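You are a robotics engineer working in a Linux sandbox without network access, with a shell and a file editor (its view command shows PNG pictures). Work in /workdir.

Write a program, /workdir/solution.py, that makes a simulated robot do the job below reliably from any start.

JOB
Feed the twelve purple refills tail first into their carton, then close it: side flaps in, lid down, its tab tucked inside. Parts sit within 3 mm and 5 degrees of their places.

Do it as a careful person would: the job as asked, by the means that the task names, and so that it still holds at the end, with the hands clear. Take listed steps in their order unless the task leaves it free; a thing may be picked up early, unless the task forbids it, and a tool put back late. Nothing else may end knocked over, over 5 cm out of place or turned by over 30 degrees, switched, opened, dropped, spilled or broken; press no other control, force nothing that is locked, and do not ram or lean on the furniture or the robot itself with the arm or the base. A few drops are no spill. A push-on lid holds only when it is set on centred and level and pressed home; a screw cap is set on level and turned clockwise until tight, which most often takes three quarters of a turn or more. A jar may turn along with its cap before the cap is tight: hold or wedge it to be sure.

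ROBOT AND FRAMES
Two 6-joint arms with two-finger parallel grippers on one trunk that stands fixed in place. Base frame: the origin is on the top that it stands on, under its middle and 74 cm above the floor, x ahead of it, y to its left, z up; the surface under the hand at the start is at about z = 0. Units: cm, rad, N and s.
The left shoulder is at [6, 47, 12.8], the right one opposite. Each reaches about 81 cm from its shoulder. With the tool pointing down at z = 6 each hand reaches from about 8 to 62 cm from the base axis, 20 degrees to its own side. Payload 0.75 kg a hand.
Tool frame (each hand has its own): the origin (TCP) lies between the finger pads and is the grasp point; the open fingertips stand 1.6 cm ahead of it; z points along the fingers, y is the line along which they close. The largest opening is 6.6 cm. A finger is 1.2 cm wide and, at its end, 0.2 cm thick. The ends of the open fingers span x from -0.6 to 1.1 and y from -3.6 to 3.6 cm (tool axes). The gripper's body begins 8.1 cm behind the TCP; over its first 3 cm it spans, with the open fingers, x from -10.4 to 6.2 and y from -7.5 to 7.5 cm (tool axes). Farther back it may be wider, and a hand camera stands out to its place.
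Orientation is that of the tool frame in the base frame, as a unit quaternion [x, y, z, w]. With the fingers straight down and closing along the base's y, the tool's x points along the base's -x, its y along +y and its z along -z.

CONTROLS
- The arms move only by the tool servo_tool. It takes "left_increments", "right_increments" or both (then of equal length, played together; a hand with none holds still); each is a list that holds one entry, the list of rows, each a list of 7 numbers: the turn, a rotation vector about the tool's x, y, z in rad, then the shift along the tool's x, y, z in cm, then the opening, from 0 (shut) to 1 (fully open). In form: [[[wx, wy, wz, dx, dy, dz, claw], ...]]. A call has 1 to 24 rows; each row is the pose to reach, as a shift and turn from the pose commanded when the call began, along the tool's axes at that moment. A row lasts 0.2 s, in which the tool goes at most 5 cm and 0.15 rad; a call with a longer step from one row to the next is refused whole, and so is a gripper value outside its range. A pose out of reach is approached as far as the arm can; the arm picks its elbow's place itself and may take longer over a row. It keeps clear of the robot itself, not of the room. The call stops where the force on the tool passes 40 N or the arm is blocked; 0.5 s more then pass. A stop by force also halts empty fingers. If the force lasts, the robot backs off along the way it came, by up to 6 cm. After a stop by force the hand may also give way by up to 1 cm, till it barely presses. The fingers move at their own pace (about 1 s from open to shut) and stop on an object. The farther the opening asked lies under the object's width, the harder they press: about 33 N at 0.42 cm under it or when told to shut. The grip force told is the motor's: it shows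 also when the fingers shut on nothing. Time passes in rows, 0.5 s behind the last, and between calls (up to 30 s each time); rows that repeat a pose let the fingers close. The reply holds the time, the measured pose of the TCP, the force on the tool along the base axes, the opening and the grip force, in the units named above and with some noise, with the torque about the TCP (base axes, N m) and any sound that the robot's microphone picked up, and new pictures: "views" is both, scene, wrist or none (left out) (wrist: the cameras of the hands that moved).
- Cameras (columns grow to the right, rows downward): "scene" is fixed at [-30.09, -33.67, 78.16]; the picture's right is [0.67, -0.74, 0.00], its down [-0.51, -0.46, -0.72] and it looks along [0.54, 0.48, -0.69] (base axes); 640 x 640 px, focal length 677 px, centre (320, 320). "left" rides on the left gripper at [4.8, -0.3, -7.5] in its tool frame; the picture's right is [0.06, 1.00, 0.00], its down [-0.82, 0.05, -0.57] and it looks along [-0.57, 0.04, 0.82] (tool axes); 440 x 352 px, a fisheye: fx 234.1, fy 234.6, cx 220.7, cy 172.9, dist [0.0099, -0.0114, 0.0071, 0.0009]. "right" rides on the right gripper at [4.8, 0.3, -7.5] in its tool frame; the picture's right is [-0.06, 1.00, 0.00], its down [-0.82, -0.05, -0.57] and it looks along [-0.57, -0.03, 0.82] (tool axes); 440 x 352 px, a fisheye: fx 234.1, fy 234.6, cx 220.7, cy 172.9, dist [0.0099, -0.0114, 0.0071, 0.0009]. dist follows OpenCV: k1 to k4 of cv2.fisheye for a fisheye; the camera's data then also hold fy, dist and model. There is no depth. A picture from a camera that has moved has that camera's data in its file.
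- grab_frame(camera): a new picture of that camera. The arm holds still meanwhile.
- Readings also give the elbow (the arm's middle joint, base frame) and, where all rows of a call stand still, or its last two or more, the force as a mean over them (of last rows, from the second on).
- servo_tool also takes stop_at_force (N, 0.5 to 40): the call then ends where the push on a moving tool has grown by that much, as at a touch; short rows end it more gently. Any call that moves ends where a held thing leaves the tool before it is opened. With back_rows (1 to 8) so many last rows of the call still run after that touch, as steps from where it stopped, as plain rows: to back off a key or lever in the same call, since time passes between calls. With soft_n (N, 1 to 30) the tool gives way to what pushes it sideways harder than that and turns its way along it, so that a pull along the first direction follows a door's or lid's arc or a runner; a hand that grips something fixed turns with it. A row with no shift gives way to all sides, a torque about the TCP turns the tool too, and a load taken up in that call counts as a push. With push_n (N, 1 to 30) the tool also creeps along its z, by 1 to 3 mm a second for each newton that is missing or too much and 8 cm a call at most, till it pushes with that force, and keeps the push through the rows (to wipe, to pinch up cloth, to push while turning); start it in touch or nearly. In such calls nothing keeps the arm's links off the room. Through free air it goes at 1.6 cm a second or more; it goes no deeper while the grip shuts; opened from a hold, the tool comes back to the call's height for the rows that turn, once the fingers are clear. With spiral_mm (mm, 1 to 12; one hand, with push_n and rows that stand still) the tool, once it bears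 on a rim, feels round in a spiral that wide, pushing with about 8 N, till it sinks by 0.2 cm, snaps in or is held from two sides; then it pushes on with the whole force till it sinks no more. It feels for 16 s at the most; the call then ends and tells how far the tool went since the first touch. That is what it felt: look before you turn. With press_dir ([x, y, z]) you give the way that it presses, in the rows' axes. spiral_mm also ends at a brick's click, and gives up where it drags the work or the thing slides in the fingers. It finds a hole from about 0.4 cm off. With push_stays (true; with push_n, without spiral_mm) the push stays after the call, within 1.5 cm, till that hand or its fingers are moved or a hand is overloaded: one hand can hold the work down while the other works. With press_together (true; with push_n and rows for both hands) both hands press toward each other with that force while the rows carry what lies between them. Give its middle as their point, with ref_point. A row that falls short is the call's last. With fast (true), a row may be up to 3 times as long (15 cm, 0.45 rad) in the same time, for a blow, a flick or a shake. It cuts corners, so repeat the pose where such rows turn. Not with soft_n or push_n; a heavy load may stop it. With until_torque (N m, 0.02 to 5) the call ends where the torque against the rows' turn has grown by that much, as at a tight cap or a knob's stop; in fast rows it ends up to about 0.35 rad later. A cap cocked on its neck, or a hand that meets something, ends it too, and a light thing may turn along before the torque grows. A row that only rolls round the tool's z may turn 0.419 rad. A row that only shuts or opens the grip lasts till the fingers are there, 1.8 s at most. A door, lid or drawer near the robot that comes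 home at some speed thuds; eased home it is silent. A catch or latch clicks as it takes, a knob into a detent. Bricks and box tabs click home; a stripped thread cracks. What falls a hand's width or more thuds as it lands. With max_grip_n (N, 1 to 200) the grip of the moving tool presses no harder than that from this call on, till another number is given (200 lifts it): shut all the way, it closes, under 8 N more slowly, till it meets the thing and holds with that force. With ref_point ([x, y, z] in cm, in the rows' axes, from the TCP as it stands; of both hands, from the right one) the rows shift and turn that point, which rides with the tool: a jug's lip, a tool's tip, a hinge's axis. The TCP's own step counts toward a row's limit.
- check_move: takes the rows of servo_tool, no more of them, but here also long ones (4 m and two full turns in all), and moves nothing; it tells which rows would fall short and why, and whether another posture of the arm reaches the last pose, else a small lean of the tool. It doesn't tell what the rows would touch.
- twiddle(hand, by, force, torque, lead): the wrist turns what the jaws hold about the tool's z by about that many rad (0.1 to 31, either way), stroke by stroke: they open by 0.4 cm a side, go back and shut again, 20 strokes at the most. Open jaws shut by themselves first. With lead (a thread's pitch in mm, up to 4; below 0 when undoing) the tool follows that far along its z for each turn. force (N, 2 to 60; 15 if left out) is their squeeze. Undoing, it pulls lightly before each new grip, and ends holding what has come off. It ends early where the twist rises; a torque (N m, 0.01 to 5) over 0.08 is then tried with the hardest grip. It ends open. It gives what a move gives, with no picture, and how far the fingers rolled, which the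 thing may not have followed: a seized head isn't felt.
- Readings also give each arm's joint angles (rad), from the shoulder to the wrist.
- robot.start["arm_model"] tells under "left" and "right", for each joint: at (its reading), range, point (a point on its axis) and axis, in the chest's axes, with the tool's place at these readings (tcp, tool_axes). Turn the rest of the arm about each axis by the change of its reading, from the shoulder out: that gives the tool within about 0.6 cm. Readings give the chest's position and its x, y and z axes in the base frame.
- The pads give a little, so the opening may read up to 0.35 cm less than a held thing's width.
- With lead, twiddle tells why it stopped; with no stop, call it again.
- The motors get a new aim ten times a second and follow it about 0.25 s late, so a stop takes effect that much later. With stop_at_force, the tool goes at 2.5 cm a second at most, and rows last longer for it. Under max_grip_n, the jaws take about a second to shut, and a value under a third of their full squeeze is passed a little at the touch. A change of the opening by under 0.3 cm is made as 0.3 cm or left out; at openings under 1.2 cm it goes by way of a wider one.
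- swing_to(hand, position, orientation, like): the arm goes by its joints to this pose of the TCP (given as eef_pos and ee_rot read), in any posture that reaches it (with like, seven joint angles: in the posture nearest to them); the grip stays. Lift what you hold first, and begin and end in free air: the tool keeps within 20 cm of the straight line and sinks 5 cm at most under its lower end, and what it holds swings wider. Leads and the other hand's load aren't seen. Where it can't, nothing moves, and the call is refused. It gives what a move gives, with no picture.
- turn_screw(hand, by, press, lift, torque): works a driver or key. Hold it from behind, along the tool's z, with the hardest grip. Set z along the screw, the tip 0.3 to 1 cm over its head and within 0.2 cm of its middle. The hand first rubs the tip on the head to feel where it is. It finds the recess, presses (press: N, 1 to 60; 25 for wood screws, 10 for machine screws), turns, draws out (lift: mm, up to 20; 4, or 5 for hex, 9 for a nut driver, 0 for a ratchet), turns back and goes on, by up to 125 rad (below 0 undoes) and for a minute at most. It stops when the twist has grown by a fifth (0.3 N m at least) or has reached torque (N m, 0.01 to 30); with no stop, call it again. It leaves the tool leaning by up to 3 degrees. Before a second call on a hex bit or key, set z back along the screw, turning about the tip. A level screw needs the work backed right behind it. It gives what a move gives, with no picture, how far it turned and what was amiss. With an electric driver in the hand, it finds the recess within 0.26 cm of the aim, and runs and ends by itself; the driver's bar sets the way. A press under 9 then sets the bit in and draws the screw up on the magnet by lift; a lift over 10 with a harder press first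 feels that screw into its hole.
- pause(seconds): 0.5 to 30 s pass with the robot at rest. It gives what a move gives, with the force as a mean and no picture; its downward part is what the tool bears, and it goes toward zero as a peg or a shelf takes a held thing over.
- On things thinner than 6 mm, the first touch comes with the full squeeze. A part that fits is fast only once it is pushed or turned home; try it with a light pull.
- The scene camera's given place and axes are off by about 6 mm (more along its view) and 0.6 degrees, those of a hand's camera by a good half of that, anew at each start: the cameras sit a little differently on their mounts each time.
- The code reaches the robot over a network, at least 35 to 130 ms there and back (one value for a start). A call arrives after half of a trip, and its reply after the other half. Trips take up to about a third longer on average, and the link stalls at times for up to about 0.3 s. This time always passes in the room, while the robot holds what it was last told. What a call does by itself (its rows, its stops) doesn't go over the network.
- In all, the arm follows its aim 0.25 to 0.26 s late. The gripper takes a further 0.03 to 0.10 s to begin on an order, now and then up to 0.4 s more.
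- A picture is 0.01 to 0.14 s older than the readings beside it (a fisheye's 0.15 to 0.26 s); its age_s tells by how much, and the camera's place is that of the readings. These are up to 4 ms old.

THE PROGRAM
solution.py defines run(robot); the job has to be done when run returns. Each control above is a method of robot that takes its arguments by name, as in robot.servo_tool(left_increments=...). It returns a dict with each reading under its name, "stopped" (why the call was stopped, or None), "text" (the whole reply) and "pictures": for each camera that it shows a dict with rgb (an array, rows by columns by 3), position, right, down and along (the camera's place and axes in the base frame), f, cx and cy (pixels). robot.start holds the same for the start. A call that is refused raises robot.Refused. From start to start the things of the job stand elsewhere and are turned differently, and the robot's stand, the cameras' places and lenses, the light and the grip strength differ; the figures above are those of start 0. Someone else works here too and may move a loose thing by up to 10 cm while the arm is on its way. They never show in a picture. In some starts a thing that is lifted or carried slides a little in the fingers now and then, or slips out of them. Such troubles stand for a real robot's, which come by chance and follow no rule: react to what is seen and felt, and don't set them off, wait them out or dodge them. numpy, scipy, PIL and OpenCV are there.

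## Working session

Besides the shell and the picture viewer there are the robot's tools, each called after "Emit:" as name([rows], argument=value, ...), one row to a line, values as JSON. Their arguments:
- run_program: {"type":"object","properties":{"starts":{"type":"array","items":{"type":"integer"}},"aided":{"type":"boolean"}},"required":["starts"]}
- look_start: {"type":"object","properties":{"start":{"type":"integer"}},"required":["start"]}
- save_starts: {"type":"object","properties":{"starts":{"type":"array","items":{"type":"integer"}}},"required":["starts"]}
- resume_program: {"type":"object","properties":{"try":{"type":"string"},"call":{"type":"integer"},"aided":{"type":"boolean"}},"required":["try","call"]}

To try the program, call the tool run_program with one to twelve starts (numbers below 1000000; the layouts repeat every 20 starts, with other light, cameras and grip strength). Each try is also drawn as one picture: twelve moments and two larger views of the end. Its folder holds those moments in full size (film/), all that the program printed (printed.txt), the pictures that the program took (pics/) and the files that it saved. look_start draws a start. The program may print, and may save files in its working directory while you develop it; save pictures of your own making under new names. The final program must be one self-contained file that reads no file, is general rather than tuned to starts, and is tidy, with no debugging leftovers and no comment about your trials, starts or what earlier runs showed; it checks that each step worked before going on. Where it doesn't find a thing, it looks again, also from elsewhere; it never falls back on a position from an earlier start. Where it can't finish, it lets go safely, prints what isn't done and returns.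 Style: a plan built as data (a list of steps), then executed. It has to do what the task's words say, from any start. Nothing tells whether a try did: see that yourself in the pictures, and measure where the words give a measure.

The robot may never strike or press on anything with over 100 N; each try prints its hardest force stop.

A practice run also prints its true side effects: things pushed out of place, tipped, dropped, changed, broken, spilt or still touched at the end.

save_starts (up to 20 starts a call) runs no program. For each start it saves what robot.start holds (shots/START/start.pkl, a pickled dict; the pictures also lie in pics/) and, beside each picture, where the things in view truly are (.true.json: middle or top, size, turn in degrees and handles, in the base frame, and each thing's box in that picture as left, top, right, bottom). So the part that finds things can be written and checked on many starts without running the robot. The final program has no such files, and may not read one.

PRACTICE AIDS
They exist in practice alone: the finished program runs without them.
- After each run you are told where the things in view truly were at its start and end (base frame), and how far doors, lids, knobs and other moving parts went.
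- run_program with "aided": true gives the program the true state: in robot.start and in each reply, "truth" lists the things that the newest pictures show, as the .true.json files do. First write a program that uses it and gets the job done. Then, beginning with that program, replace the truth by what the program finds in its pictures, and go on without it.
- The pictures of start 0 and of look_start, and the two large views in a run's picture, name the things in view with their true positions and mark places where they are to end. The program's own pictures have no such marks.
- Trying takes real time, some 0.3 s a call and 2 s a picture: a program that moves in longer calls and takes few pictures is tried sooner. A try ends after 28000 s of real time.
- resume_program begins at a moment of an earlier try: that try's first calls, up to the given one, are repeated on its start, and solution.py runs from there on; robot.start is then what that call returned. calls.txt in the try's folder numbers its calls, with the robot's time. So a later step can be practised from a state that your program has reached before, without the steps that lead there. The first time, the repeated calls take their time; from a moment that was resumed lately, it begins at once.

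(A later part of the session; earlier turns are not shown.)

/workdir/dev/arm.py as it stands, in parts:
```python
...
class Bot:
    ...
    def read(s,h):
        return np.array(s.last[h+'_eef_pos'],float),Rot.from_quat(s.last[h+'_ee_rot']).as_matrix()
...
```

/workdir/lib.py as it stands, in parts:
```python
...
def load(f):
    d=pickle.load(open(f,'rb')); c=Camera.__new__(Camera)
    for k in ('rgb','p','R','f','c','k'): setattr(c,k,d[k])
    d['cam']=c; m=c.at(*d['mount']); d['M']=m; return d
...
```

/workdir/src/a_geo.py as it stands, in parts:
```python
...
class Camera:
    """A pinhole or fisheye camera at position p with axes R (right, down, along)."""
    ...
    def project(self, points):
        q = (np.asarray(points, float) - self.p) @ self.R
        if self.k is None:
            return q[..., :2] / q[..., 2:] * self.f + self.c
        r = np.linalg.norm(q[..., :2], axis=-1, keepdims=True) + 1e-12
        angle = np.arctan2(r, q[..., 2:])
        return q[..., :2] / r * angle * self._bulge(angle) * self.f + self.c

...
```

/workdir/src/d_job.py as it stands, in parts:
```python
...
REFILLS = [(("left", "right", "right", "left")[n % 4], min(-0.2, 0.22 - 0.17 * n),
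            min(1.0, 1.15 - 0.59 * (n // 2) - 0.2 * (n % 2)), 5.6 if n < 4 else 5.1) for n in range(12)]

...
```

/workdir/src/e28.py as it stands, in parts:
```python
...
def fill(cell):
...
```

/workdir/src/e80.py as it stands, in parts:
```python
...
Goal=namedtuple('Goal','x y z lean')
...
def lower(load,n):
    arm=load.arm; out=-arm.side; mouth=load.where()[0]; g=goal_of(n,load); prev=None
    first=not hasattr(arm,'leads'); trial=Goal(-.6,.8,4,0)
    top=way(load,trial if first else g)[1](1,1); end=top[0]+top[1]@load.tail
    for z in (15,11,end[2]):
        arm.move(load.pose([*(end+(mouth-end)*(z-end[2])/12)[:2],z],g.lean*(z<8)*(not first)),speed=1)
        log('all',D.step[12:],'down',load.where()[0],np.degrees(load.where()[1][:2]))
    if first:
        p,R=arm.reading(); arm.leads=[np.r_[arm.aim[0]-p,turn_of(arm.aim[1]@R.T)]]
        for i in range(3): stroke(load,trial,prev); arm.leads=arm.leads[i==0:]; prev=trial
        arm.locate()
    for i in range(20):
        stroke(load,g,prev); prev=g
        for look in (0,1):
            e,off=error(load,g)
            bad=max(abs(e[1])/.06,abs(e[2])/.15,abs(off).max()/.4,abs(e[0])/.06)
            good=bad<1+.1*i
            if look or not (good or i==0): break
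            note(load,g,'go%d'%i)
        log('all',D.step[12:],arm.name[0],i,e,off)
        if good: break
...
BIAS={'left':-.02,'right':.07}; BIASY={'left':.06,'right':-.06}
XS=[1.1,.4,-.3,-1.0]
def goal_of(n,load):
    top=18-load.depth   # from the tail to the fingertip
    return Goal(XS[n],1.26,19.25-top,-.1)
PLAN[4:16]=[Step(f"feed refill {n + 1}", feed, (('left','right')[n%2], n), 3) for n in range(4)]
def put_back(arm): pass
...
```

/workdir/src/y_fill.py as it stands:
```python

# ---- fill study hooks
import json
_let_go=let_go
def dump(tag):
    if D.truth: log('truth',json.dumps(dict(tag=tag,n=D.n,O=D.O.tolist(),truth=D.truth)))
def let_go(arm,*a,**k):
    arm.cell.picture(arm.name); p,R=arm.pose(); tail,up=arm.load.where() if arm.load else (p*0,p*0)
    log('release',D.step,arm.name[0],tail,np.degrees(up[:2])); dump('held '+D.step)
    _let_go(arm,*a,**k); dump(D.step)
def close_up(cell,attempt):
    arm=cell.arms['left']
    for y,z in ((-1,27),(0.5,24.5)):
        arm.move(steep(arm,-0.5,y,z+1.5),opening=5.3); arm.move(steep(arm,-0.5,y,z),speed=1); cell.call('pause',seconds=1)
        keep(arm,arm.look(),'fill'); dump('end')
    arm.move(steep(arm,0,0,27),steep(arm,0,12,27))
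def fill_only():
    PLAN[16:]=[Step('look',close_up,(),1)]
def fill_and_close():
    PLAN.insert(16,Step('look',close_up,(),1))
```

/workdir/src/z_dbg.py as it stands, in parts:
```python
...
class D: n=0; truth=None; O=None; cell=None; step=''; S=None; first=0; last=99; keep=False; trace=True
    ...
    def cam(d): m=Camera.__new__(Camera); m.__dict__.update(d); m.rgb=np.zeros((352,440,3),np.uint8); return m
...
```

```bash
cd /workdir && python3 - <<'E'
s=open('src/e80.py').read()
s=s.replace("XS=[1.1,.4,-.3,-1.0]","XS=[1.4,1.3,1.0,.9,.6,.5,.2,.1,-.15,-.2,-.75,-1.25]").replace("for n in range(4)]","for n in range(12)]")
s=s.replace("return Goal(XS[n],1.26,19.25-top,-.1)","return Goal(XS[n],1.26,*((21-top,2.2) if n<10 else (19.3-top,-.1)))")
s=s.replace("good=bad<1+.1*i","good=bad<(1+.1*i if n>9 else 3+i)")
open('src/e80.py','w').write(s)
E
./mk.sh a_geo.py b_board.py c_arm.py d_job.py z_dbg.py y_fill.py e80.py && python3 -c "import solution"
```

```text
(no output)
```

Emit:
run_program(starts=[1021,1384], aided=true)

```text
start 1021: the program ran to its end; ended at 682 s after 576 calls; force stops 0; side effects: none; picture: runs/115_start1021/film.png
truly, at the start (base frame, cm): purple ink refill middle [14.8, 14.0, 10.3], turned 180.0 degrees; purple ink refill middle [22.8, 14.0, 10.3], turned 180.0 degrees; purple ink refill middle [14.8, 18.5, 10.3], turned 180.0 degrees; purple ink refill middle [22.8, 18.5, 10.3], turned 180.0 degrees; purple ink refill middle [14.8, 23.0, 10.3], turned 180.0 degrees; purple ink refill middle [22.8, 23.0, 10.3], turned 180.0 degrees; purple ink refill middle [14.8, -13.0, 10.3], turned 180.0 degrees; purple ink refill middle [22.8, -13.0, 10.3], turned 180.0 degrees; purple ink refill middle [14.8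, -17.5, 10.3], turned 180.0 degrees; purple ink refill middle [22.8, -17.5, 10.3], turned 180.0 degrees; purple ink refill middle [14.8, -22.0, 10.3], turned 180.0 degrees; purple ink refill middle [22.8, -22.0, 10.3], turned 180.0 degrees; purple ink carton tuck tab middle [23.4, 0.5, 24.1], turned to 12.0 degrees (shut 100.0, open 0.0); purple ink carton lid middle [22.0, 0.5, 21.7], turned to 122.0 degrees (shut 0.0, open 150.0); purple ink carton left flap middle [19.0, 3.6, 21.1], turned to 112.0 degrees (shut 0.0, open 140.0); purple ink carton right flap middle [19.0, -2.7, 21.0], turned to 118.0 degrees (shut 0.0, open 140.0)
truly, at the end (base frame, cm): purple ink carton right flap middle [19.0, -1.1, 20.2], turned to 1.4 degrees (shut 0.0, open 140.0); purple ink carton lid middle [19.0, 0.6, 20.3], turned to 0.0 degrees (shut 0.0, open 150.0); purple ink carton tuck tab middle [16.7, 0.6, 19.7], turned to 83.1 degrees (shut 100.0, open 0.0); purple ink refill carton middle [18.9, 0.6, 10.7], turned -90.0 degrees; refill packing board middle [18.8, 0.5, 3.5], turned -90.0 degrees; refill carton leaflet middle [42.3, -3.3, 13.3], turned -80.0 degrees; practice cloth middle [31.0, -53.8, 1.5], its own corners [[22.3, -47.1, 2.0], [20.2, -60.6, 0.2], [38.8, -59.4, 1.2], [40.8, -49.1, 0.1]], 31% lying open
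truly, parts that move: purple ink carton tuck tab turns from 100 (shut) to 0 (open) degrees: 12 at the start, 12 to 100 on the way, 83.1 at the end; purple ink carton lid turns from 0 (shut) to 150 (open) degrees: 122 at the start, -0 to 126.3 on the way, 0 at the end; purple ink carton left flap turns from 0 (shut) to 140 (open) degrees: 112 at the start, 1.4 to 116.5 on the way, 1.4 at the end; purple ink carton right flap turns from 0 (shut) to 140 (open) degrees: 118 at the start, 1.4 to 118.1 on the way, 1.4 at the end
feed refill 12: the refill's tail has caught at the mouth
feed refill 12: the refill's tail has caught at the mouth
tuck in the tab: the lid does not stay down, so its tab is not home
Done: twelve refills are in the carton, and it is closed.
lid 0 rig 1.4 tuc 83.1 [2.1 0.1]  |

start 1384: the program ran to its end; ended at 966 s after 804 calls; force stops 0; side effects: none; picture: runs/115_start1384/film.png
truly, at the start (base frame, cm): purple ink refill middle [14.8, 14.0, 10.3], turned -180.0 degrees; purple ink refill middle [22.8, 14.0, 10.3], turned -180.0 degrees; purple ink refill middle [14.8, 18.5, 10.3], turned -180.0 degrees; purple ink refill middle [22.8, 18.5, 10.3], turned -180.0 degrees; purple ink refill middle [14.8, 23.0, 10.3], turned -180.0 degrees; purple ink refill middle [22.8, 23.0, 10.3], turned -180.0 degrees; purple ink refill middle [14.8, -13.0, 10.3], turned -180.0 degrees; purple ink refill middle [22.8, -13.0, 10.3], turned -180.0 degrees; purple ink refill middle [14.8, -17.5, 10.3], turned -180.0 degrees; purple ink refill middle [22.8, -17.5, 10.3], turned -180.0 degrees; purple ink refill middle [14.8, -22.0, 10.3], turned -180.0 degrees; purple ink refill middle [22.8, -22.0, 10.3], turned -180.0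 degrees; purple ink carton tuck tab middle [23.4, 0.5, 24.1], turned to 12.0 degrees (shut 100.0, open 0.0); purple ink carton lid middle [22.0, 0.5, 21.7], turned to 122.0 degrees (shut 0.0, open 150.0); purple ink carton right flap middle [19.0, -2.7, 21.0], turned to 118.0 degrees (shut 0.0, open 140.0); purple ink carton left flap middle [18.9, 3.6, 21.1], turned to 112.0 degrees (shut 0.0, open 140.0)
truly, at the end (base frame, cm): purple ink carton lid middle [19.0, 0.6, 20.6], turned to 7.7 degrees (shut 0.0, open 150.0); purple ink carton tuck tab middle [16.8, 0.6, 20.2], turned to 90.6 degrees (shut 100.0, open 0.0); purple ink carton right flap middle [19.0, -1.1, 20.2], turned to 2.6 degrees (shut 0.0, open 140.0); purple ink refill carton middle [18.9, 0.6, 10.7], turned -90.0 degrees; refill packing board middle [18.8, 0.5, 3.5], turned -90.0 degrees; refill carton leaflet middle [44.8, 9.9, 13.3], turned -85.0 degrees
truly, parts that move: purple ink carton tuck tab turns from 100 (shut) to 0 (open) degrees: 12 at the start, 12 to 100 on the way, 90.6 at the end; purple ink carton lid turns from 0 (shut) to 150 (open) degrees: 122 at the start, -0 to 124.1 on the way, 7.7 at the end; purple ink carton right flap turns from 0 (shut) to 140 (open) degrees: 118 at the start, 1.4 to 118.1 on the way, 2.6 at the end; purple ink carton left flap turns from 0 (shut) to 140 (open) degrees: 112 at the start, 1.4 to 123.7 on the way, 4.6 at the end
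feed refill 12: the refill's tail has caught at the mouth
feed refill 12: the refill's tail has caught at the mouth
tuck in the tab: the lid does not stay down, so its tab is not home
tuck in the tab: the lid does not stay down, so its tab is not home
tuck in the tab: the lid does not stay down, so its tab is not home
tuck in the tab: the lid does not stay down, so its tab is not home
tuck in the tab: the lid does not stay down, so its tab is not home
tuck in the tab: the lid does not stay down, so its tab is not home
tuck in the tab: the lid does not stay down, so its tab is not home
tuck in the tab: the lid does not stay down, so its tab is not home
Not done: tuck in the tab; clear the hands
lid 7.7 rig 2.6 tuc 90.6 [2.1 0.1]  |
```

```bash
cd /workdir && for s in 1021 1384; do sort -n -s -k1,1 runs/115_start$s/ob.txt runs/115_start$s/close.txt | sed -n '/ 10 /,$p' | cut -c1-190; done; ls runs/115_start*/state*
```

```text
338 10 1.9/1 1.4/2 0.9/3 0.2/3 -1.6/3 | 1.7/2 1.2/2 0.6/3 0.0/4 -1.8/3 
360   held 1.9/1 1.4/2 0.9/3 0.2/3 -0.8 -1.9 | 1.7/2 1.2/2 0.6/3 0.0/3 -1.8
363   open 1.9/1 1.4/2 0.9/3 0.2/3 -0.9 -1.9 | 1.7/2 1.2/2 0.6/3 0.0/3 -1.8
367 11 1.9/1 1.4/2 0.9/3 0.2/3 -0.9 -1.9 | 1.7/2 1.2/2 0.6/3 0.0/3 -1.8 
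410   held 2.0 1.6/1 1.1/2 0.5/2 -0.2/2 -0.8/2 | 1.8 1.3/1 0.8/2 0.2/2 -0.6/2 -1.4
413   open 2.0 1.5/1 1.0/1 0.2 -0.5 -1.1 | 1.8 1.3/1 0.5 -0.1 -0.9 -1.5
417 12 2.0 1.4 0.9/1 0.2 -0.5 -1.1 | 1.7 1.2 0.5 -0.1 -0.9 -1.5 
437 fold in the right flap 2.0 1.4 0.8 0.2 -0.5 -1.1 | 1.7 1.1 0.5 -0.1 -0.9 -1.5 lef 116.5 lid 124.2 rig 17.7 tuc 12 [2.1 0.1] 2.0 1.4 0.8 0.2 -0.5 -1.1 | 1.7 1.1 0.5 -0.1 -0.9 -1.5
453 fold in the left flap 2.0 1.4 0.8 0.2 -0.5 -1.1 | 1.7 1.1 0.5 -0.1 -0.9 -1.8/2 lef 15.5 lid 123.8 rig 15.9 tuc 12 [2.1 0.1] 2.0 1.4 0.8 0.2 -0.5 -1.1 | 1.7 1.1 0.5 -0.1 -0.9 -1.8/2
455 l lower_lid F[-0.62  0.66] B[3.14 1.93] w4.00 0N lef 16 lid 97.5 rig 15.9 tuc 12.6 [2.1 0.1] 2.0 1.4 0.8 0.2 -0.5 -1.2 | 1.7 1.1 0.5 -0.1 -0.9 -1.9/2
457 l lower_lid F[-0.78  0.55] B[2.08 1.74] w3.13 0N lef 13.9 lid 75 rig 16 tuc 12.6 [2.1 0.1] 2.0 1.4 0.8 0.2 -0.5 -1.2 | 1.7 1.1 0.5 -0.2 -0.9 -1.9/2
459 l lower_lid F[-0.93  0.55] B[1.11 1.39] w2.23 0N lef 13.5 lid 52.9 rig 15.2 tuc 12.6 [1.8 0.1] 0.2/3 -0.3/3 -1.0/3 | 1.1/4 0.5/4 0.0/3 -0.6/3 -1.4/3 -2.0/3
468 r meet_lid T[ 0.5  -1.27  2.19] lef 11.4 lid 44.8 rig 11.4 tuc 12.6 [1.8 0.1] 1.1/6 0.0/5 -0.5/4 -1.0/3 | 0.9/6 0.3/5 -0.2/5 -0.8/4 -1.4/3 -2.0/3
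472 r lower_lid T[-0.36 -1.27  1.31] lef 5 lid 21.4 rig 5 tuc 12.6 [1.7 0.1] -0.5/4 -1.1/3 | 0.8/6 0.3/5 -0.2/5 -0.8/4 -1.5/3 -2.0/3
474 r press_lid T[-0.85 -1.32  0.21] lef 1.4 lid -0 rig 1.4 tuc 12.6 [2.1 0.1] -0.4/3 -0.9/2 | 1.0/5 0.4/5 -0.1/4 -0.6/3 -1.9/2
476 r press_lid T[-0.89 -1.38  2.68] lef 8.3 lid 35.4 rig 8.3 tuc 12.6 [2.1 0.1] 0.2/4 -0.4/3 -0.9/2 | 1.0/5 0.4/5 -0.1/4 -0.6/3 -1.3/2 -1.9/2
480 TOP 44.1 False False lef 12.5 lid 47.4 rig 12.5 tuc 12.7 [2.1 0.1] 0.2/4 -0.4/3 -0.9/2 | 1.0/5 0.4/5 -0.1/4 -0.6/3 -1.3/2 -1.9/2
483 bring the lid down 0.2/4 -0.4/3 -0.9/2 | 1.0/5 0.4/5 -0.1/4 -0.6/3 -1.3/2 -1.9/2 lef 12.5 lid 47.4 rig 12.5 tuc 12.7 [2.1 0.1] 0.2/4 -0.4/3 -0.9/2 | -0.6/3 -1.3/2 -1.9/2
494 r meet_lid T[ 0.2  -1.21  2.51] lef 10.2 lid 41.6 rig 10.2 tuc 12.7 [2.1 0.1] 0.1/4 -0.4/3 -0.9/2 -1.5/2 | -0.6/3 -1.3/2 -1.9/2
496 r hold_lid T[-0.74 -1.3   1.52] lef 4.8 lid 20.7 rig 4.8 tuc 12.7 [2.1 0.1] -0.9/2 -1.5/2 | -0.6/3 -1.3/2 -1.9/2
499 r settled T[-0.81 -1.19  1.34] lef 4.3 lid 17.9 rig 4.3 tuc 12.7 [2.1 0.1]  | -1.3/2 est 16.2
512 l settled F[-3.55  0.61] B[ 2.82 -1.11] w6.60 0N lid 15.7 rig 3.9 tuc 12.7 [2.  0.1]  |  est 14.0
514 l pinch_tab F[-3.25  0.54] B[ 2.46 -1.  ] w5.92 6N lid 15.7 rig 3.9 tuc 15.9 [2.1 0.1]  | 
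516 l pinch_tab F[-3.15  0.41] B[ 2.55 -0.93] w5.86 3N lid 15.1 rig 3.8 tuc 20.4 [2.2 0. ]  | 
522 l pinch_tab F[-1.96  0.61] B[ 2.41 -0.28] w4.46 2N lid 11.9 rig 3.2 tuc 92.1 [2.1 0.1]  | 
524 r sink_tab T[-0.9  -1.15  0.69] lid 8.1 rig 2.6 tuc 88.4 [2.1 0.1]  | 
526 l sink_tab F[-2.56  1.38] B[2.58 0.22] w5.27 0N lid 7.3 rig 2.5 tuc 87.5 [1.7 0. ]  | 
529 r press_lid T[-0.72 -1.17  0.51] lef 2.5 lid 7.1 rig 2.5 tuc 87 [1.7 0. ]  | 
531 r press_lid T[-0.79 -1.07  0.54] lef 2.4 lid 6.9 rig 2.4 tuc 86.5 [1.7 0. ]  | 
533 r press_lid T[-0.8  -0.95  0.53] lef 2.4 lid 6.8 rig 2.4 tuc 86.1 [1.7 0.1]  | 
535 r press_lid T[-1.2  -1.37  2.71] lef 2.6 lid 7.7 rig 2.6 tuc 88 [2.1 0.1]  | 
539 TOP 9.9 False False lef 2.6 lid 7.7 rig 2.6 tuc 88 [2.1 0.1]  | 
545 TOP 6.0 False False lef 2.6 lid 7.7 rig 2.6 tuc 88 [2.1 0.1]  | 
554 r meet_lid T[ 0.21 -1.11  2.39] lef 2.6 lid 7.7 rig 2.6 tuc 88 [2.1 0.1]  | 
556 r hold_lid T[-0.73 -1.06  1.67] lef 2.6 lid 7.7 rig 2.6 tuc 88 [2.1 0.1]  | 
559 r settled T[-0.81 -1.22  1.45] lef 2.6 lid 7.7 tuc 88 [2.1 0.1]  |  est 17.9
561 r press_lid T[-1.07 -1.07  0.57] lef 2.4 lid 7 tuc 86.6 [1.6 0. ]  | 
563 r press_lid T[-1.13 -0.98  0.56] lef 2.4 lid 6.9 tuc 86.3 [1.6 0.1]  | 
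565 r press_lid T[-1.09 -0.91  0.55] lef 2.4 lid 6.7 tuc 86 [1.6 0.1]  | 
567 r press_lid T[-1.24 -1.38  2.81] lid 0 tuc 83.1 [2.1 0.1]  | 
571 TOP 0.0 False False lid 0 tuc 83.1 [2.1 0.1]  | 
574 tuck in the tab  |  lid 0 rig 1.4 tuc 83.1 [2.1 0.1]  | 
339 10 1.9 1.3/1 0.8/2 0.3/2 -1.9/1 | 1.7 1.2/1 0.7/2 0.1/2 -1.8/2 
362   held 1.9 1.3/1 0.8/2 0.3/2 -0.8 -2.0 | 1.7 1.2/1 0.7/2 0.1/2 -1.9
365   held 1.9 1.3/1 0.8/2 0.3/2 -0.8 -2.0 | 1.7 1.2/1 0.7/2 0.1/2 -2.0
368   open 1.9 1.3/1 0.8/2 0.3/2 -0.7 -2.0 | 1.7 1.2/1 0.7/2 0.1/2 -1.9
372 11 1.9 1.3/1 0.8/2 0.3/2 -0.7 -2.0 | 1.7 1.2/1 0.7/2 0.1/2 -1.9 
418   held 1.9 1.4 0.9/1 0.4/2 -0.1/3 -0.6/3 | 1.8 1.2/1 0.7/2 0.2/2 -0.4/3 -1.4
421   held 2.0 1.5 1.0/1 0.5/2 0.0/2 -0.5/2 | 1.8 1.3/1 0.7/1 0.2/2 -0.4/2 -1.3
424   open 2.0 1.4 0.8 0.2 -0.4 -0.9 | 1.8 1.1 0.5 -0.1 -0.7 -1.4
428 12 2.0 1.4 0.8 0.2 -0.4 -0.9 | 1.8 1.1 0.5 -0.1 -0.8 -1.4 
445 fold in the right flap 1.9 1.3 0.7 0.1 -0.5 -1.0 | 1.7 1.1 0.5 -0.2 -0.8 -1.5 lef 123.7 lid 121.6 rig 19.1 tuc 12 [2. 0.] 1.9 1.3 -0.5 -1.0 | 1.7 1.1 0.5 -0.2 -0.8 -1.5
459 fold in the left flap 1.9 0.1 -0.5 -1.0 | 1.7 1.1 0.5 -0.2 -0.8 -1.5 lef 13.5 lid 121.3 rig 19.5 tuc 12 [2. 0.] 1.9 0.1 -0.5 -1.0 | 1.7 1.1 0.5 -0.2 -0.8 -1.5
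461 l lower_lid F[-0.57  0.78] B[3.2  2.05] w4.01 0N lef 19 lid 98.4 rig 19.7 tuc 12.6 [2. 0.] 1.9 0.1 -0.5 -1.0 | 1.7 1.1 0.5 -0.2 -0.8 -1.5
463 l lower_lid F[-0.72  0.61] B[2.03 1.75] w3.01 0N lef 13.3 lid 74.2 rig 20.1 tuc 12.6 [2. 0.] 1.9 0.1 -0.5 -1.0 | 1.7 1.1 0.5 -0.2 -0.8 -1.5
465 l lower_lid F[-0.87  0.68] B[1.06 1.5 ] w2.12 0N lef 14.6 lid 58.2 rig 18.9 tuc 12.6 [1.6 0. ] 1.1/6 -0.5/5 -1.0/4 -1.5/4 | 0.9/6 0.3/6 -0.3/5 -0.8/4 -1.4/4
474 r meet_lid T[ 0.3  -1.19  2.33] lef 11.9 lid 45.9 rig 11.9 tuc 12.6 [1.6 0. ] 1.0/7 -0.6/5 -1.1/4 -1.6/4 | 0.8/7 0.2/6 -0.3/5 -0.8/5 -1.4/4
478 r lower_lid T[-0.53 -1.19  1.41] lef 5.1 lid 22.2 rig 5.1 tuc 12.6 [1.6 0. ] 1.0/7 -0.6/5 -1.1/4 -1.6/3 | 0.8/7 0.2/6 -0.3/6 -0.8/5
480 r press_lid T[-1.1  -1.08  0.28] lef 1.4 lid -0 rig 1.4 tuc 12.6 [2.1 0. ] 1.2/5 -0.4/4 -0.9/3 -1.4/2 | 1.0/5 0.4/5 -0.1/4 -0.6/3
482 r press_lid T[-1.14 -1.2   2.82] lef 8.3 lid 35.5 rig 8.3 tuc 12.7 [2.1 0. ] 1.2/5 -0.4/4 -0.9/3 -1.4/2 | 1.0/5 0.4/5 -0.1/4 -0.6/3 -1.1/2
486 TOP 44.3 False False lef 12.7 lid 47.7 rig 12.7 tuc 12.8 [2.1 0. ] -0.4/4 -0.9/3 -1.4/2 | 1.0/5 0.4/5 -0.1/4 -0.6/3 -1.1/2
489 bring the lid down -0.9/3 -1.4/2 | 1.0/5 0.4/5 -0.1/4 -0.6/3 -1.1/2 lid 47.7 rig 12.7 tuc 12.8 [2.1 0. ] -0.9/3 -1.4/2 | -1.1/2 -1.8/2
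499 r meet_lid T[ 0.13 -1.12  2.29] lef 8.6 lid 36.4 rig 8.6 tuc 12.8 [2.1 0. ] -0.4/4 -0.9/3 -1.4/2 | -0.6/3 -1.1/2 -1.8/2
501 r hold_lid T[-0.81 -1.06  1.47] lid 18.3 rig 4.4 tuc 12.8 [2.1 0. ]  | -1.2/2 -1.8/2
505 r settled T[-0.71 -1.25  1.47] lid 19.7 rig 4.6 tuc 12.8 [2.1 0. ]  |  est 18.8
516 l settled F[-3.78  0.93] B[ 2.59 -0.83] w6.61 0N lid 19.9 rig 4.7 tuc 12.8 [2.1 0. ]  |  est 18.9
518 l pinch_tab F[-3.38  0.78] B[ 2.28 -0.78] w5.87 5N lid 22.2 rig 5.1 tuc 21 [1.9 0. ]  | 
520 l pinch_tab F[-2.37  0.63] B[ 1.97 -0.36] w4.45 8N lid 28.5 rig 6.6 tuc 100 [1.6 0.1] -1.2/4 -1.7/3 | -1.4/4
524 l pinch_tab F[-2.04  0.62] B[ 2.27 -0.22] w4.39 7N lid 25 rig 5.7 tuc 100 [1.9 0.1] -1.6/2 | 
526 r sink_tab T[-0.47 -1.07  1.24] lid 16.7 rig 4.1 tuc 100 [2.  0.3] -1.6/2 | 
528 l loosen F[-2.18  0.63] B[ 2.55 -0.28] w4.82 0N lid 7.2 rig 2.5 tuc 92.9 [ 1.8 -0.1]  | 
530 r sink_tab T[-0.97 -0.93  0.7 ] lid 7.2 rig 2.5 tuc 92.9 [1.8 0. ]  | 
532 l sink_tab F[-2.37  2.07] B[2.92 0.9 ] w5.42 0N lid 7.2 rig 2.5 tuc 92.1 [1.7 0. ]  | 
535 r press_lid T[-0.94 -0.89  0.66] lid 7 rig 2.5 tuc 91.1 [1.6 0. ]  | 
537 r press_lid T[-1.08 -0.74  0.69] lid 6.9 rig 2.4 tuc 90.5 [1.6 0.1]  | 
539 r press_lid T[-1.12 -0.71  0.71] lid 6.8 rig 2.4 tuc 90.1 [1.5 0.1]  | 
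541 r press_lid T[-1.4  -1.08  2.54] lid 7.7 rig 2.6 tuc 91.7 [2.1 0.1]  | 
545 TOP 5.8 False False lid 7.7 rig 2.6 tuc 91.7 [2.1 0.1]  | 
551 TOP 8.8 False False lid 7.7 rig 2.6 tuc 91.7 [2.1 0.1]  | 
562 r meet_lid T[ 0.14 -1.23  2.45] lid 7.7 rig 2.6 tuc 91.7 [2.1 0.1]  | 
564 r hold_lid T[-0.81 -1.29  1.64] lid 7.7 rig 2.6 tuc 91.7 [2.1 0.1]  | 
569 r settled T[-0.79 -1.22  1.38] lid 7.7 tuc 91.7 [2.1 0.1]  |  est 16.9
571 r press_lid T[-0.97 -1.07  0.66] lid 7.2 tuc 90.8 [1.6 0. ]  | 
573 r press_lid T[-1.04 -1.03  0.65] lid 7 tuc 90.3 [1.6 0. ]  | 
575 r press_lid T[-1.09 -0.91  0.66] lid 6.8 tuc 89.9 [1.5 0.1]  | 
577 r press_lid T[-1.3  -1.24  2.98] lid 7.7 tuc 91.3 [2.1 0.1]  | 
581 TOP 4.8 False False lid 7.7 tuc 91.3 [2.1 0.1]  | 
587 TOP 6.8 False False lid 7.7 tuc 91.3 [2.1 0.1]  | 
598 r meet_lid T[ 0.38 -1.07  2.32] lid 7.7 rig 2.6 tuc 91.3 [2.1 0.1]  | 
600 r hold_lid T[-0.65 -1.13  1.56] lid 7.7 rig 2.6 tuc 91.3 [2.1 0.1]  | 
605 r settled T[-0.81 -1.15  1.65] lid 7.7 tuc 91.3 [2.1 0.1]  |  est 20.9
607 r press_lid T[-1.07 -1.1   0.68] lid 7.2 tuc 90.4 [1.6 0.1]  | 
609 r press_lid T[-1.17 -1.05  0.67] lid 7 tuc 90 [1.5 0. ]  | 
611 r press_lid T[-1.19 -1.    0.67] lid 6.8 tuc 89.7 [1.5 0.1]  | 
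613 r press_lid T[-1.22 -1.24  2.98] lid 7.7 tuc 91 [2.1 0.1]  | 
617 TOP 9.7 False False lid 7.7 tuc 91 [2.1 0.1]  | 
623 TOP 9.6 False False lid 7.7 tuc 91 [2.1 0.1]  | 
634 r meet_lid T[ 0.39 -1.12  2.42] lid 7.7 rig 2.6 tuc 91 [2.1 0.1]  | 
636 r hold_lid T[-0.49 -1.09  1.77] lid 7.7 rig 2.6 tuc 91 [2.1 0.1]  | 
641 r settled T[-0.71 -1.22  1.27] lid 7.7 tuc 91 [2.1 0.1]  |  est 15.6
643 r press_lid T[-0.95 -0.97  0.66] lid 7.2 tuc 90.2 [1.6 0. ]  | 
645 r press_lid T[-0.99 -0.93  0.65] lid 6.9 tuc 89.8 [1.6 0. ]  | 
647 r press_lid T[-1.02 -0.86  0.68] lid 6.8 tuc 89.5 [1.5 0.1]  | 
649 r press_lid T[-1.18 -1.23  2.85] lid 7.7 tuc 90.9 [2.1 0.1]  | 
653 TOP 7.8 False False lid 7.7 tuc 90.9 [2.1 0.1]  | 
659 TOP 9.6 False False lid 7.7 tuc 90.9 [2.1 0.1]  | 
670 r meet_lid T[ 0.39 -1.3   2.31] lid 7.7 rig 2.6 tuc 90.9 [2.1 0.1]  | 
672 r hold_lid T[-0.65 -1.38  1.41] lid 7.7 rig 2.6 tuc 90.9 [2.1 0.1]  | 
677 r settled T[-0.74 -1.16  1.47] lid 7.7 tuc 90.9 [2.1 0.1]  |  est 18.7
679 r press_lid T[-0.87 -1.15  0.68] lid 7.2 tuc 90.3 [1.6 0.1]  | 
681 r press_lid T[-0.91 -0.98  0.65] lid 7 tuc 89.8 [1.6 0.1]  | 
683 r press_lid T[-0.92 -0.93  0.65] lid 6.8 tuc 89.5 [1.6 0.1]  | 
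685 r press_lid T[-1.12 -1.26  2.95] lid 7.7 tuc 90.8 [2.1 0.1]  | 
689 TOP 8.7 False False lid 7.7 tuc 90.8 [2.1 0.1]  | 
695 TOP 9.6 False False lid 7.7 tuc 90.8 [2.1 0.1]  | 
704 r meet_lid T[ 0.14 -1.1   2.53] lid 7.7 rig 2.6 tuc 90.8 [2.1 0.1]  | 
706 r hold_lid T[-0.76 -1.12  1.93] lid 7.7 rig 2.6 tuc 90.8 [2.1 0.1]  | 
711 r settled T[-0.92 -1.23  1.42] lid 7.7 tuc 90.8 [2.1 0.1]  |  est 17.1
713 r press_lid T[-0.97 -1.22  0.68] lid 7.2 tuc 90.1 [1.6 0. ]  | 
715 r press_lid T[-1.   -1.14  0.66] lid 6.9 tuc 89.7 [1.5 0.1]  | 
717 r press_lid T[-0.99 -1.07  0.66] lid 6.8 tuc 89.4 [1.5 0.2]  | 
719 r press_lid T[-1.17 -1.4   2.9 ] lid 7.7 tuc 90.7 [2.1 0.1]  | 
723 TOP 9.8 False False lid 7.7 tuc 90.7 [2.1 0.1]  | 
729 TOP 8.7 False False lid 7.7 tuc 90.7 [2.1 0.1]  | 
739 r meet_lid T[ 0.21 -1.26  2.34] lid 7.7 rig 2.6 tuc 90.7 [2.1 0.1]  | 
741 r hold_lid T[-0.68 -1.24  1.6 ] lid 7.7 rig 2.6 tuc 90.7 [2.1 0.1]  | 
746 r settled T[-0.63 -1.21  1.4 ] lid 7.7 tuc 90.7 [2.1 0.1]  |  est 18.0
748 r press_lid T[-1.04 -1.19  0.64] lid 7.1 tuc 90 [1.6 0. ]  | 
750 r press_lid T[-1.02 -1.05  0.63] lid 6.9 tuc 89.6 [1.5 0. ]  | 
752 r press_lid T[-1.03 -0.98  0.65] lid 6.8 tuc 89.3 [1.5 0.1]  | 
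754 r press_lid T[-1.28 -1.32  2.86] lid 7.7 tuc 90.7 [2.1 0.1]  | 
758 TOP 6.8 False False lid 7.7 tuc 90.7 [2.1 0.1]  | 
764 TOP 6.8 False False lid 7.7 tuc 90.7 [2.1 0.1]  | 
775 r meet_lid T[ 0.33 -1.36  2.38] lid 7.7 rig 2.6 tuc 90.7 [2.1 0.1]  | 
777 r hold_lid T[-0.66 -1.33  1.63] lid 7.7 rig 2.6 tuc 90.7 [2.1 0.1]  | 
781 r settled T[-0.71 -1.14  1.54] lid 7.7 tuc 90.7 [2.1 0.1]  |  est 19.8
783 r press_lid T[-0.95 -1.    0.68] lid 7.2 tuc 90 [1.6 0.1]  | 
785 r press_lid T[-0.95 -0.91  0.66] lid 6.9 tuc 89.6 [1.5 0.1]  | 
787 r press_lid T[-0.96 -0.85  0.67] lid 6.8 tuc 89.4 [1.5 0.1]  | 
789 r press_lid T[-1.02 -1.19  2.97] lid 7.7 tuc 90.6 [2.1 0.1]  | 
793 TOP 6.9 False False lid 7.7 tuc 90.6 [2.1 0.1]  | 
800 tuck in the tab  |  lid 7.7 rig 2.6 tuc 90.6 [2.1 0.1]  | 
runs/115_start1021/state_16_418.txt
runs/115_start1021/state_18_453.txt
runs/115_start1021/state_19_483.txt
runs/115_start1021/state_20_574.txt
runs/115_start1021/state_4_27.txt
runs/115_start1384/state_16_429.txt
runs/115_start1384/state_18_459.txt
runs/115_start1384/state_19_489.txt
runs/115_start1384/state_4_28.txt
```

```bash
cd /workdir && python3 fc.py steps runs/115_start1021 runs/115_start1384; for s in 1021 1384; do grep -A12 '^12 down' runs/115_start$s/all.txt | tail -12; tail -3 runs/115_start$s/creep.txt; done
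```

```text
115_start1021
  1 t-0-1 1.8L3/3-1
  2 t-0+1 -0.2L0/12-5 -0.5R3/11-1
  3 t-0+1 1.4L2|0-1 -0.5L2/10+0 -0.7R3/9-2
  4 t-0+1 1.8L2/2-1 1.3R3/2+3 -0.6L2/9+0 -0.8R3/9-2
  5 t-0+0 1.8L3/2-1 1.5R2/3+2 1.2L3/4-1 -1.0L3/7-1 -1.2R2/7-1
  6 t-0+0 1.5R3/3+2 1.3L2/3-1 1.0R3/3-3 -1.0L2/7+0 -1.2R3/6-1
  7 t-0+0 1.8L3/2-1 1.5R2/3+3 1.3L3/3-1 0.9R2/3-2 0.6L2/3+0 -1.5L3/4+0 -1.7R2/3+0
  8 t-0+1 1.5R3/2+2 1.3L2/3-1 1.0R3/3+1 0.8L2/4-1 0.5R0/3-6 -1.5L2/4+0 -1.7R3/3+0
  9 t-0-1 1.8L3/2-1 1.6R2/2+2 1.3L3/3-1 1.1R2/3+0 0.8L3/4+0 0.6R-1/4-3 0.2L3/4+3 -1.5L3/4+0 -1.7R2/3+0
  10 t-0+1 1.9L2/1-2 1.7R3/2+0 1.4L2/2+0 1.2R3/2+0 0.9L2/3+0 0.6R1/3+0 0.2L2/3+0 0.0R1/4-7 -1.6L2/3+0 -1.8R3/3-1
  11 t-0+1 1.9L2/1-2 1.7R3/2+0 1.4L2/2-1 1.2R3/2+0 0.9L2/3+0 0.6R1/3-1 0.2L2/3+0 0.0R1/3-4 -0.9L2|0-4 -1.8R4|0-15 -1.9L2|0-9
  12 t+0+1 2.0L2|0-6 1.7R3|0-4 1.4L2|0-3 1.2R3|0+1 0.9L2/1-1 0.5R2|0-2 0.2L2|0-4 -0.1R2|0+87 -0.5L2|0+6 -0.9R3|0-9 -1.1L2|0-4 -1.5R-1|0+0
115_start1384
  1 t-0-1 1.6L3|0-1
  2 t-0-1 1.9L3/2-1 1.7R-2/2-8
  3 t-0-1 1.9L3/1-5 1.7R-1/1-5 1.2L1/2+7
  4 t-0+0 1.8L2|0-5 1.5R-1|0-4 0.7L1/2+1 0.5R3/1-11
  5 t+0+0 1.9L2|0-7 1.8R0|0-1 1.4L2/1-1 1.2R2/1-4 0.5L1/5+6
  6 t+0+1 1.9L2|0-9 1.7R0|0+0 1.3L1|0-4 1.1R3|0-2 0.7L2/1-1 0.3R3/1-2
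  7 t+0-1 2.0L3|0-15 1.8R-1|0+1 1.4L3/1-2 1.2R2/1-2 0.9L3/2+0 0.7R2/2-2 -1.1L3/7+1
  8 t-0+0 1.9L2|0-9 1.8R0|0-1 1.4L2/1-3 1.2R3/1-3 0.8L2/1-1 0.7R3/2-3 -1.1R3/6+2 -1.4L2/5+2
  9 t-0-1 1.9L3|0-4 1.7R-1|0-1 1.4L3/1-2 1.2R2/1-2 0.8L3/2+0 0.7R2/2-2 0.3L3/3-1 -1.7R2/3+0 -1.8L3/2+4
  10 t-0+0 1.9L3|0-56 1.7R-1|0+3 1.3L3/1-3 1.2R2/1-2 0.8L3/2-1 0.7R2/2-2 0.3L3/2-1 0.1R2/2-8 -1.8R2/2+3 -1.9L3/1+6
  11 t-0-1 1.9L3|0-52 1.7R-1|0+1 1.3L3/1-2 1.2R2/1-2 0.8L3/2+0 0.7R2/2-2 0.3L3/2-1 0.1R1/2-7 -0.7L2|0-72 -1.9R2|0+75 -2.0L3|0-6
  12 t+0+1 2.0L2|0-8 1.8R0|0-6 1.4L2|0-6 1.1R3|0-6 0.8L2|0-6 0.5R3|0-6 0.2L2|0-5 -0.1R3|0+4 -0.4L2|0+1 -0.8R3|0+0 -0.9L3|0+6 -1.4R-6|0-3
12 down [-1.4   0.75 14.98] [-0.5  -0.06]
12 down [-1.9   0.8  11.09] [-0.    0.07]
12 down [-2.02  0.91  7.19] [ 0.24 -0.23]
12 r 0 [0.02 0.04 0.13] [ 0.08 -0.27  0.11]
   opened [ 0.01 -0.02 -0.05] [-0.   -0.05  0.16] 0.31 tip [-1.26  1.42 19.38] depth 1.22
   lifted [ 0.1  -0.12  1.16]
10 r go0 [-0.13  1.2   4.17] [-0.1   0.02  0.01] [ 0.16 -0.03 -0.04] [ 0.11  1.2  13.18] max 0
11 l go0 [-0.77 -1.2   2.5 ] [0.   0.03 0.02] [ 0.09 -0.04 -0.03] [-0.79 -1.19 11.52] max 0
12 r go0 [-1.18  1.2   2.52] [0.02 0.04 0.13] [ 0.08 -0.27  0.11] [-1.22  1.22 11.65] max 0
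12 down [-1.85  0.75 15.02] [-0.16 -0.1 ]
12 down [-1.93  0.87 11.04] [ 0.15 -0.12]
12 down [-1.9   0.68  7.44] [0.07 0.03]
12 r 0 [-0.07 -0.12  0.11] [-0.11  0.08  0.  ]
12 r 1 [-0.07 -0.01 -0.03] [-0.11  0.09  0.01]
12 r 2 [ 0.05 -0.03 -0.02] [ 0.06 -0.14  0.15]
   opened [ 0.06 -0.02 -0.07] [-0.25  0.   -0.25] 0.36 tip [-1.14  1.33 19.21] depth 1.44
   lifted [ 0.11 -0.05  1.24]
11 l go2 [-0.77 -1.2   2.09] [ 0.04 -0.01  0.  ] [-0.17  0.1   0.07] [-0.73 -1.18 11.09] max 0
12 r go0 [-1.18  1.2   2.74] [-0.07 -0.12  0.11] [-0.11  0.08  0.  ] [-1.26  1.1  11.85] max 0
12 r go2 [-1.18  1.2   2.74] [ 0.05 -0.03 -0.02] [ 0.06 -0.14  0.15] [-1.17  1.16 11.72] max 0
```

```bash
cd /workdir && for d in runs/0[3-9]*; do if [ -f $d/truth.txt ]; then python3 fc.py err $d 2>/dev/null; fi; done | grep -v "n/a\|no end" | cut -c1-200 | head -60
```

```text
049_start3013 t-0+0  dx +27  -3  +2  +2 +17  -3  +3 +13 +18  -2 +13  +3 | dy 6 1 1 0 2 1 1 1 1 1 2 0 | tw -8 1 11 1 -7 1 6 7 -9 0 11 2 | lean 111112222223 | worst 0.69 11.2
049_start3136 t-0+1  dx +17 -13  +2  +2  +7  -3  +3  +3  +8  +8 +13 +13 | dy 1 7 0 3 1 0 0 2 1 0 0 2 | tw -1 -6 3 9 0 -7 1 7 -1 -6 2 6 | lean 222333333334 | worst 0.74 9.5
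057_start1021 t-0+0  dx +27  +7 +22 +42 +57 +37 +53 +73 +78 +48 -27 +83 | dy 0 1 1 0 0 1 1 1 2 1 0 2 | tw -1 -1 -2 -2 -1 -2 -3 0 3 -4 -4 3 | lean 223334545505 | worst 0.86 6.4
057_start1384 t+0+0  dx +27  +7 +22 +42 +57 +27 +33 +63 +58 +28 +43 +73 | dy 0 0 1 2 2 1 1 1 1 1 0 1 | tw -3 1 -2 -4 1 -4 -1 -1 -1 0 -2 2 | lean 122223333343 | worst 0.74 5.0
057_start3013 t-0+1  dx +27  +7 +22 +42 +57 +37 +33 +73 +68 +38 -17 +73 | dy 1 0 0 1 1 0 1 4 1 0 0 2 | tw -3 0 0 -1 0 0 1 1 0 1 -1 3 | lean 112233333303 | worst 0.84 4.2
059_start1021 t-0+0  dx +27  +7 +12 +32 +37  +7  +3 +23 +28  -2 -17 +33 | dy 1 1 0 1 3 3 0 2 2 0 0 1 | tw -2 -16 0 -4 -1 -1 -2 -3 3 5 -1 -1 | lean 000000000000 | worst 0.50 0.0
067_start1021 t+0+1  dx +37  +7  +2 +42 +47 +17 +23 +43 +58 +28  -7 +63 | dy 1 3 1 2 1 2 0 1 2 0 1 3 | tw -3 5 4 -2 -1 1 0 -1 0 0 -4 1 | lean 001011111202 | worst 0.71 4.1
067_start1384 t+0+1  dx +37 +17 +32 +52 +67 +47 +43 +73 +68 +48  +3 +83 | dy 1 0 -1 1 1 0 1 4 2 0 -1 1 | tw -4 2 0 -1 0 -1 0 0 0 0 -4 0 | lean 012122223304 | worst 0.84 4.0
072_start1021 t-0+0  dx +27  +7 +12 +12 +17  +7 +13 +13 +28 +18 +23  +3 | dy 1 1 0 1 1 1 0 1 3 0 1 2 | tw -1 0 3 1 -3 -3 6 3 -8 -3 6 0 | lean 122222233333 | worst 0.43 8.5
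075_start1021 t-0-1  dx +17 -13  +2  +2  -3  -3 +13  +3  -2  +8 +13  +3 | dy 3 3 1 0 0 1 1 0 0 2 1 0 | tw -5 -2 2 3 -11 -2 2 2 -5 -7 5 0 | lean 122222222223 | worst 0.37 11.2
075_start3013 t+0-1  dx +37 +27 +32 +32 +27 +27 +43 +13 +28 +28 +53 +23 | dy 0 1 1 0 -1 1 3 0 0 1 1 3 | tw -60 0 17 2 -24 2 20 -6 -4 0 3 1 | lean 000001112223 | worst 0.55 20.0
076_start1021 t+0+0  dx +17 -13  -8 -18 -23 -23  -7 -27 -22 -22 -17 -37 | dy 3 2 0 1 1 0 1 1 1 0 1 0 | tw -3 -3 1 0 -6 -3 -5 -3 -6 -8 0 15 | lean 000000000000 | worst 0.37 0.0
081_start1021 t+0+0  dx -13 -43 -38 -28 -33 -33 -17 -27 -22 -22  -7 -27 | dy 0 1 1 0 1 2 1 0 0 1 1 1 | tw 1 -1 5 7 -5 -7 0 7 -4 -11 0 42 | lean 311111111000 | worst 0.45 7.1
081_start1384 t+0+1  dx -13 -53 -38 -38 -43 -33 -27 -37 -22 -22 -17 -27 | dy 1 1 0 1 1 0 0 1 2 0 0 1 | tw 0 3 7 1 -10 -1 2 1 -5 -7 5 5 | lean 322222211110 | worst 0.55 10.2
087_start1384 t-0+0  dx  +7 +27 +32  +2 +17 +37 +53 +33 +58 +38 +53 -17 | dy 1 1 1 0 0 0 0 0 10 1 0 0 | tw 13 2 15 -1 0 1 0 0 -12 -6 0 5 | lean 111122222220 | worst 1.18 15.0
088_start1021 t-0+0  dx +27  +7 +22 +32 +27 +17 +23 +33 +28 +28 +43 +13 | dy 0 1 2 0 0 2 1 0 0 1 1 0 | tw 0 1 11 9 -1 -5 10 7 -1 -1 1 0 | lean 111111111113 | worst 0.45 11.0
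088_start1384 t-0+0  dx +27  +7 +22  +2 +17 +17 +23 +13  +8 +28 +33 -37 | dy 3 0 1 1 3 0 0 1 1 0 3 1 | tw -7 0 8 0 -11 -4 6 5 -8 -9 0 1 | lean 111112222220 | worst 0.47 11.0
090_start1021 t-0+0  dx +17  -3 +12 +12  +7 +17 +33 +13  -2 +28 +33  +3 | dy 0 1 2 1 0 1 1 3 0 2 1 1 | tw -3 0 7 7 -2 -5 0 7 -1 -11 0 0 | lean 222333333444 | worst 0.36 11.7
090_start1384 t-0+1  dx +17  +7 +12 +12 +27  +7 +23 +23 +18 +18 +33 +13 | dy 2 0 1 1 1 1 0 2 1 2 0 3 | tw -6 4 14 -1 -5 -3 0 9 -4 -8 -1 8 | lean 122223333334 | worst 0.35 14.1
091_start1021 t-0+0  dx +27  +7 +22 +12  +7 +27 +33 +13  +8 +38 +43 -27 | dy 1 1 2 0 0 1 2 0 0 1 1 0 | tw -3 2 5 3 -4 -4 1 0 -16 -9 1 0 | lean 011112222221 | worst 0.45 16.1
091_start1384 t-0+1  dx +27  +7 +22 +12 +17 +17 +23 +13 +18 +28 +43  +3 | dy 3 -1 1 1 1 0 0 1 1 -1 3 2 | tw -9 0 10 0 -6 -1 9 1 -1 -1 6 0 | lean 011112222233 | worst 0.54 10.0
092_start1021 t-0+1  dx +17 +17 -58 +22 -33 -33 -37 -37 -32 -32 -37 -27 | dy 1 0 0 6 1 0 0 1 1 0 0 1 | tw 9 12 -3 0 2 0 -12 -2 5 1 -9 0 | lean 002022121101 | worst 0.67 12.0
092_start1384 t-0+1  dx +37 -43 -38 +52 +27 -43 -27 +33 +28 -32 -27 +23 | dy 2 0 0 2 2 2 0 1 2 1 0 1 | tw 0 -1 2 -1 12 -9 0 -1 8 -12 0 -1 | lean 021011112222 | worst 0.57 12.2
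093_start1021 t-0+0  dx +17 -13 -38 -18 -13 -33 -27 -17 -22 -32 -27 -37 | dy 1 0 0 3 1 0 0 1 0 2 0 2 | tw 0 0 3 13 -1 -1 2 9 -2 -7 4 6 | lean 231111111110 | worst 0.44 13.0
096_start1021 t-0+0  dx  +7 +37 +52 +22 +37 +67 +83 +53 +68 +48 +53 +73 | dy 1 0 0 0 0 0 0 0 2 3 1 1 | tw -6 11 0 -1 0 0 0 0 -8 -1 -4 -1 | lean 001122233343 | worst 0.83 8.5
096_start1384 t-0+0  dx +27  +7  -8 +42 +27 +17 +13 +13 +38 +18 +33 +53 | dy 1 0 0 0 -1 3 0 0 3 0 1 0 | tw -2 0 1 0 -3 11 2 -1 -9 0 -3 -1 | lean 113223222233 | worst 0.53 11.4
097_start1021 t+0+1  dx  +7 +27 +42 +12 +27 +57 +73 +43 +58 +88 +103 +73 | dy 1 0 0 1 1 0 0 1 1 0 0 3 | tw 0 2 5 1 0 1 1 1 1 1 -1 5 | lean 323454566667 | worst 1.03 8.6
097_start1384 t+0+0  dx +17 +27 +42 +12 +27 +57 +73 +43 +58 +88 +103 +73 | dy 1 0 0 1 1 0 0 1 1 0 1 2 | tw 1 1 1 0 0 1 0 0 0 0 -4 4 | lean 213344555566 | worst 1.04 7.2
098_start1021 t+0+0  dx  +7 +27 +42 +22 +37 +57 +73 +43 +48 +78 +83 +53 | dy 1 1 0 1 1 0 0 1 0 3 0 2 | tw 0 3 1 0 0 1 0 -1 0 0 -1 8 | lean 212343444445 | worst 0.85 9.4
098_start1384 t+0+1  dx +17 +37 +52 +22 +37 +67 +73 +53 +68 +88 +103 +83 | dy 1 0 0 2 1 0 0 1 1 0 0 1 | tw 0 3 3 -3 0 0 0 0 0 0 -1 1 | lean 112233445455 | worst 1.03 5.1
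```

```bash
cd /workdir && ls runs/049_start3013/*.pkl runs/090_start1021/*fill.pkl | tail -8; python3 - <<'E'
import pickle,glob,numpy as np,cv2,importlib.util,sys
exec(open('src/a_geo.py').read())
ims=[]
for run in ('049_start3013','049_start3136','090_start1021','076_start1021'):
    f=sorted(glob.glob(f'runs/{run}/*fill.pkl'))
    if not f: continue
    d=pickle.load(open(f[-1],'rb')); cam=Camera.__new__(Camera); cam.__dict__.update(rgb=d['rgb'],p=d['p'],R=d['R'],f=d['f'],c=d['c'],k=d['k'])
    g=np.arange(-3,3,.0125); X,Y=np.meshgrid(g,-g)
    uv=cam.project(np.c_[X.ravel(),Y.ravel(),np.full(X.size,19.5)]).astype(np.float32).reshape(*X.shape,2)
    im=cv2.remap(d['rgb'],uv[...,0],uv[...,1],cv2.INTER_CUBIC); ims.append((255*(im/im.max())**.6).astype(np.uint8)); print(f[-1],d['p'])
cv2.imwrite('v/tw.png',np.vstack([np.hstack(ims[:2]),np.hstack(ims[2:4])])[...,::-1])
E
```

```text
runs/090_start1021/0239_r_fill.pkl
runs/090_start1021/0268_l_fill.pkl
runs/090_start1021/0294_l_fill.pkl
runs/090_start1021/0319_r_fill.pkl
runs/090_start1021/0344_r_fill.pkl
runs/090_start1021/0376_l_fill.pkl
runs/090_start1021/0381_l_fill.pkl
runs/090_start1021/0385_l_fill.pkl
runs/049_start3013/0439_l_fill.pkl [3.29207585e-02 1.73232039e+00 3.33018208e+01]
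runs/049_start3136/0440_l_fill.pkl [-0.13910888  1.92958997 32.8154525 ]
runs/090_start1021/0385_l_fill.pkl [-0.07895281  1.45232794 33.72170052]
runs/076_start1021/0655_l_fill.pkl [-0.06840092  1.35910472 33.60830233]
```

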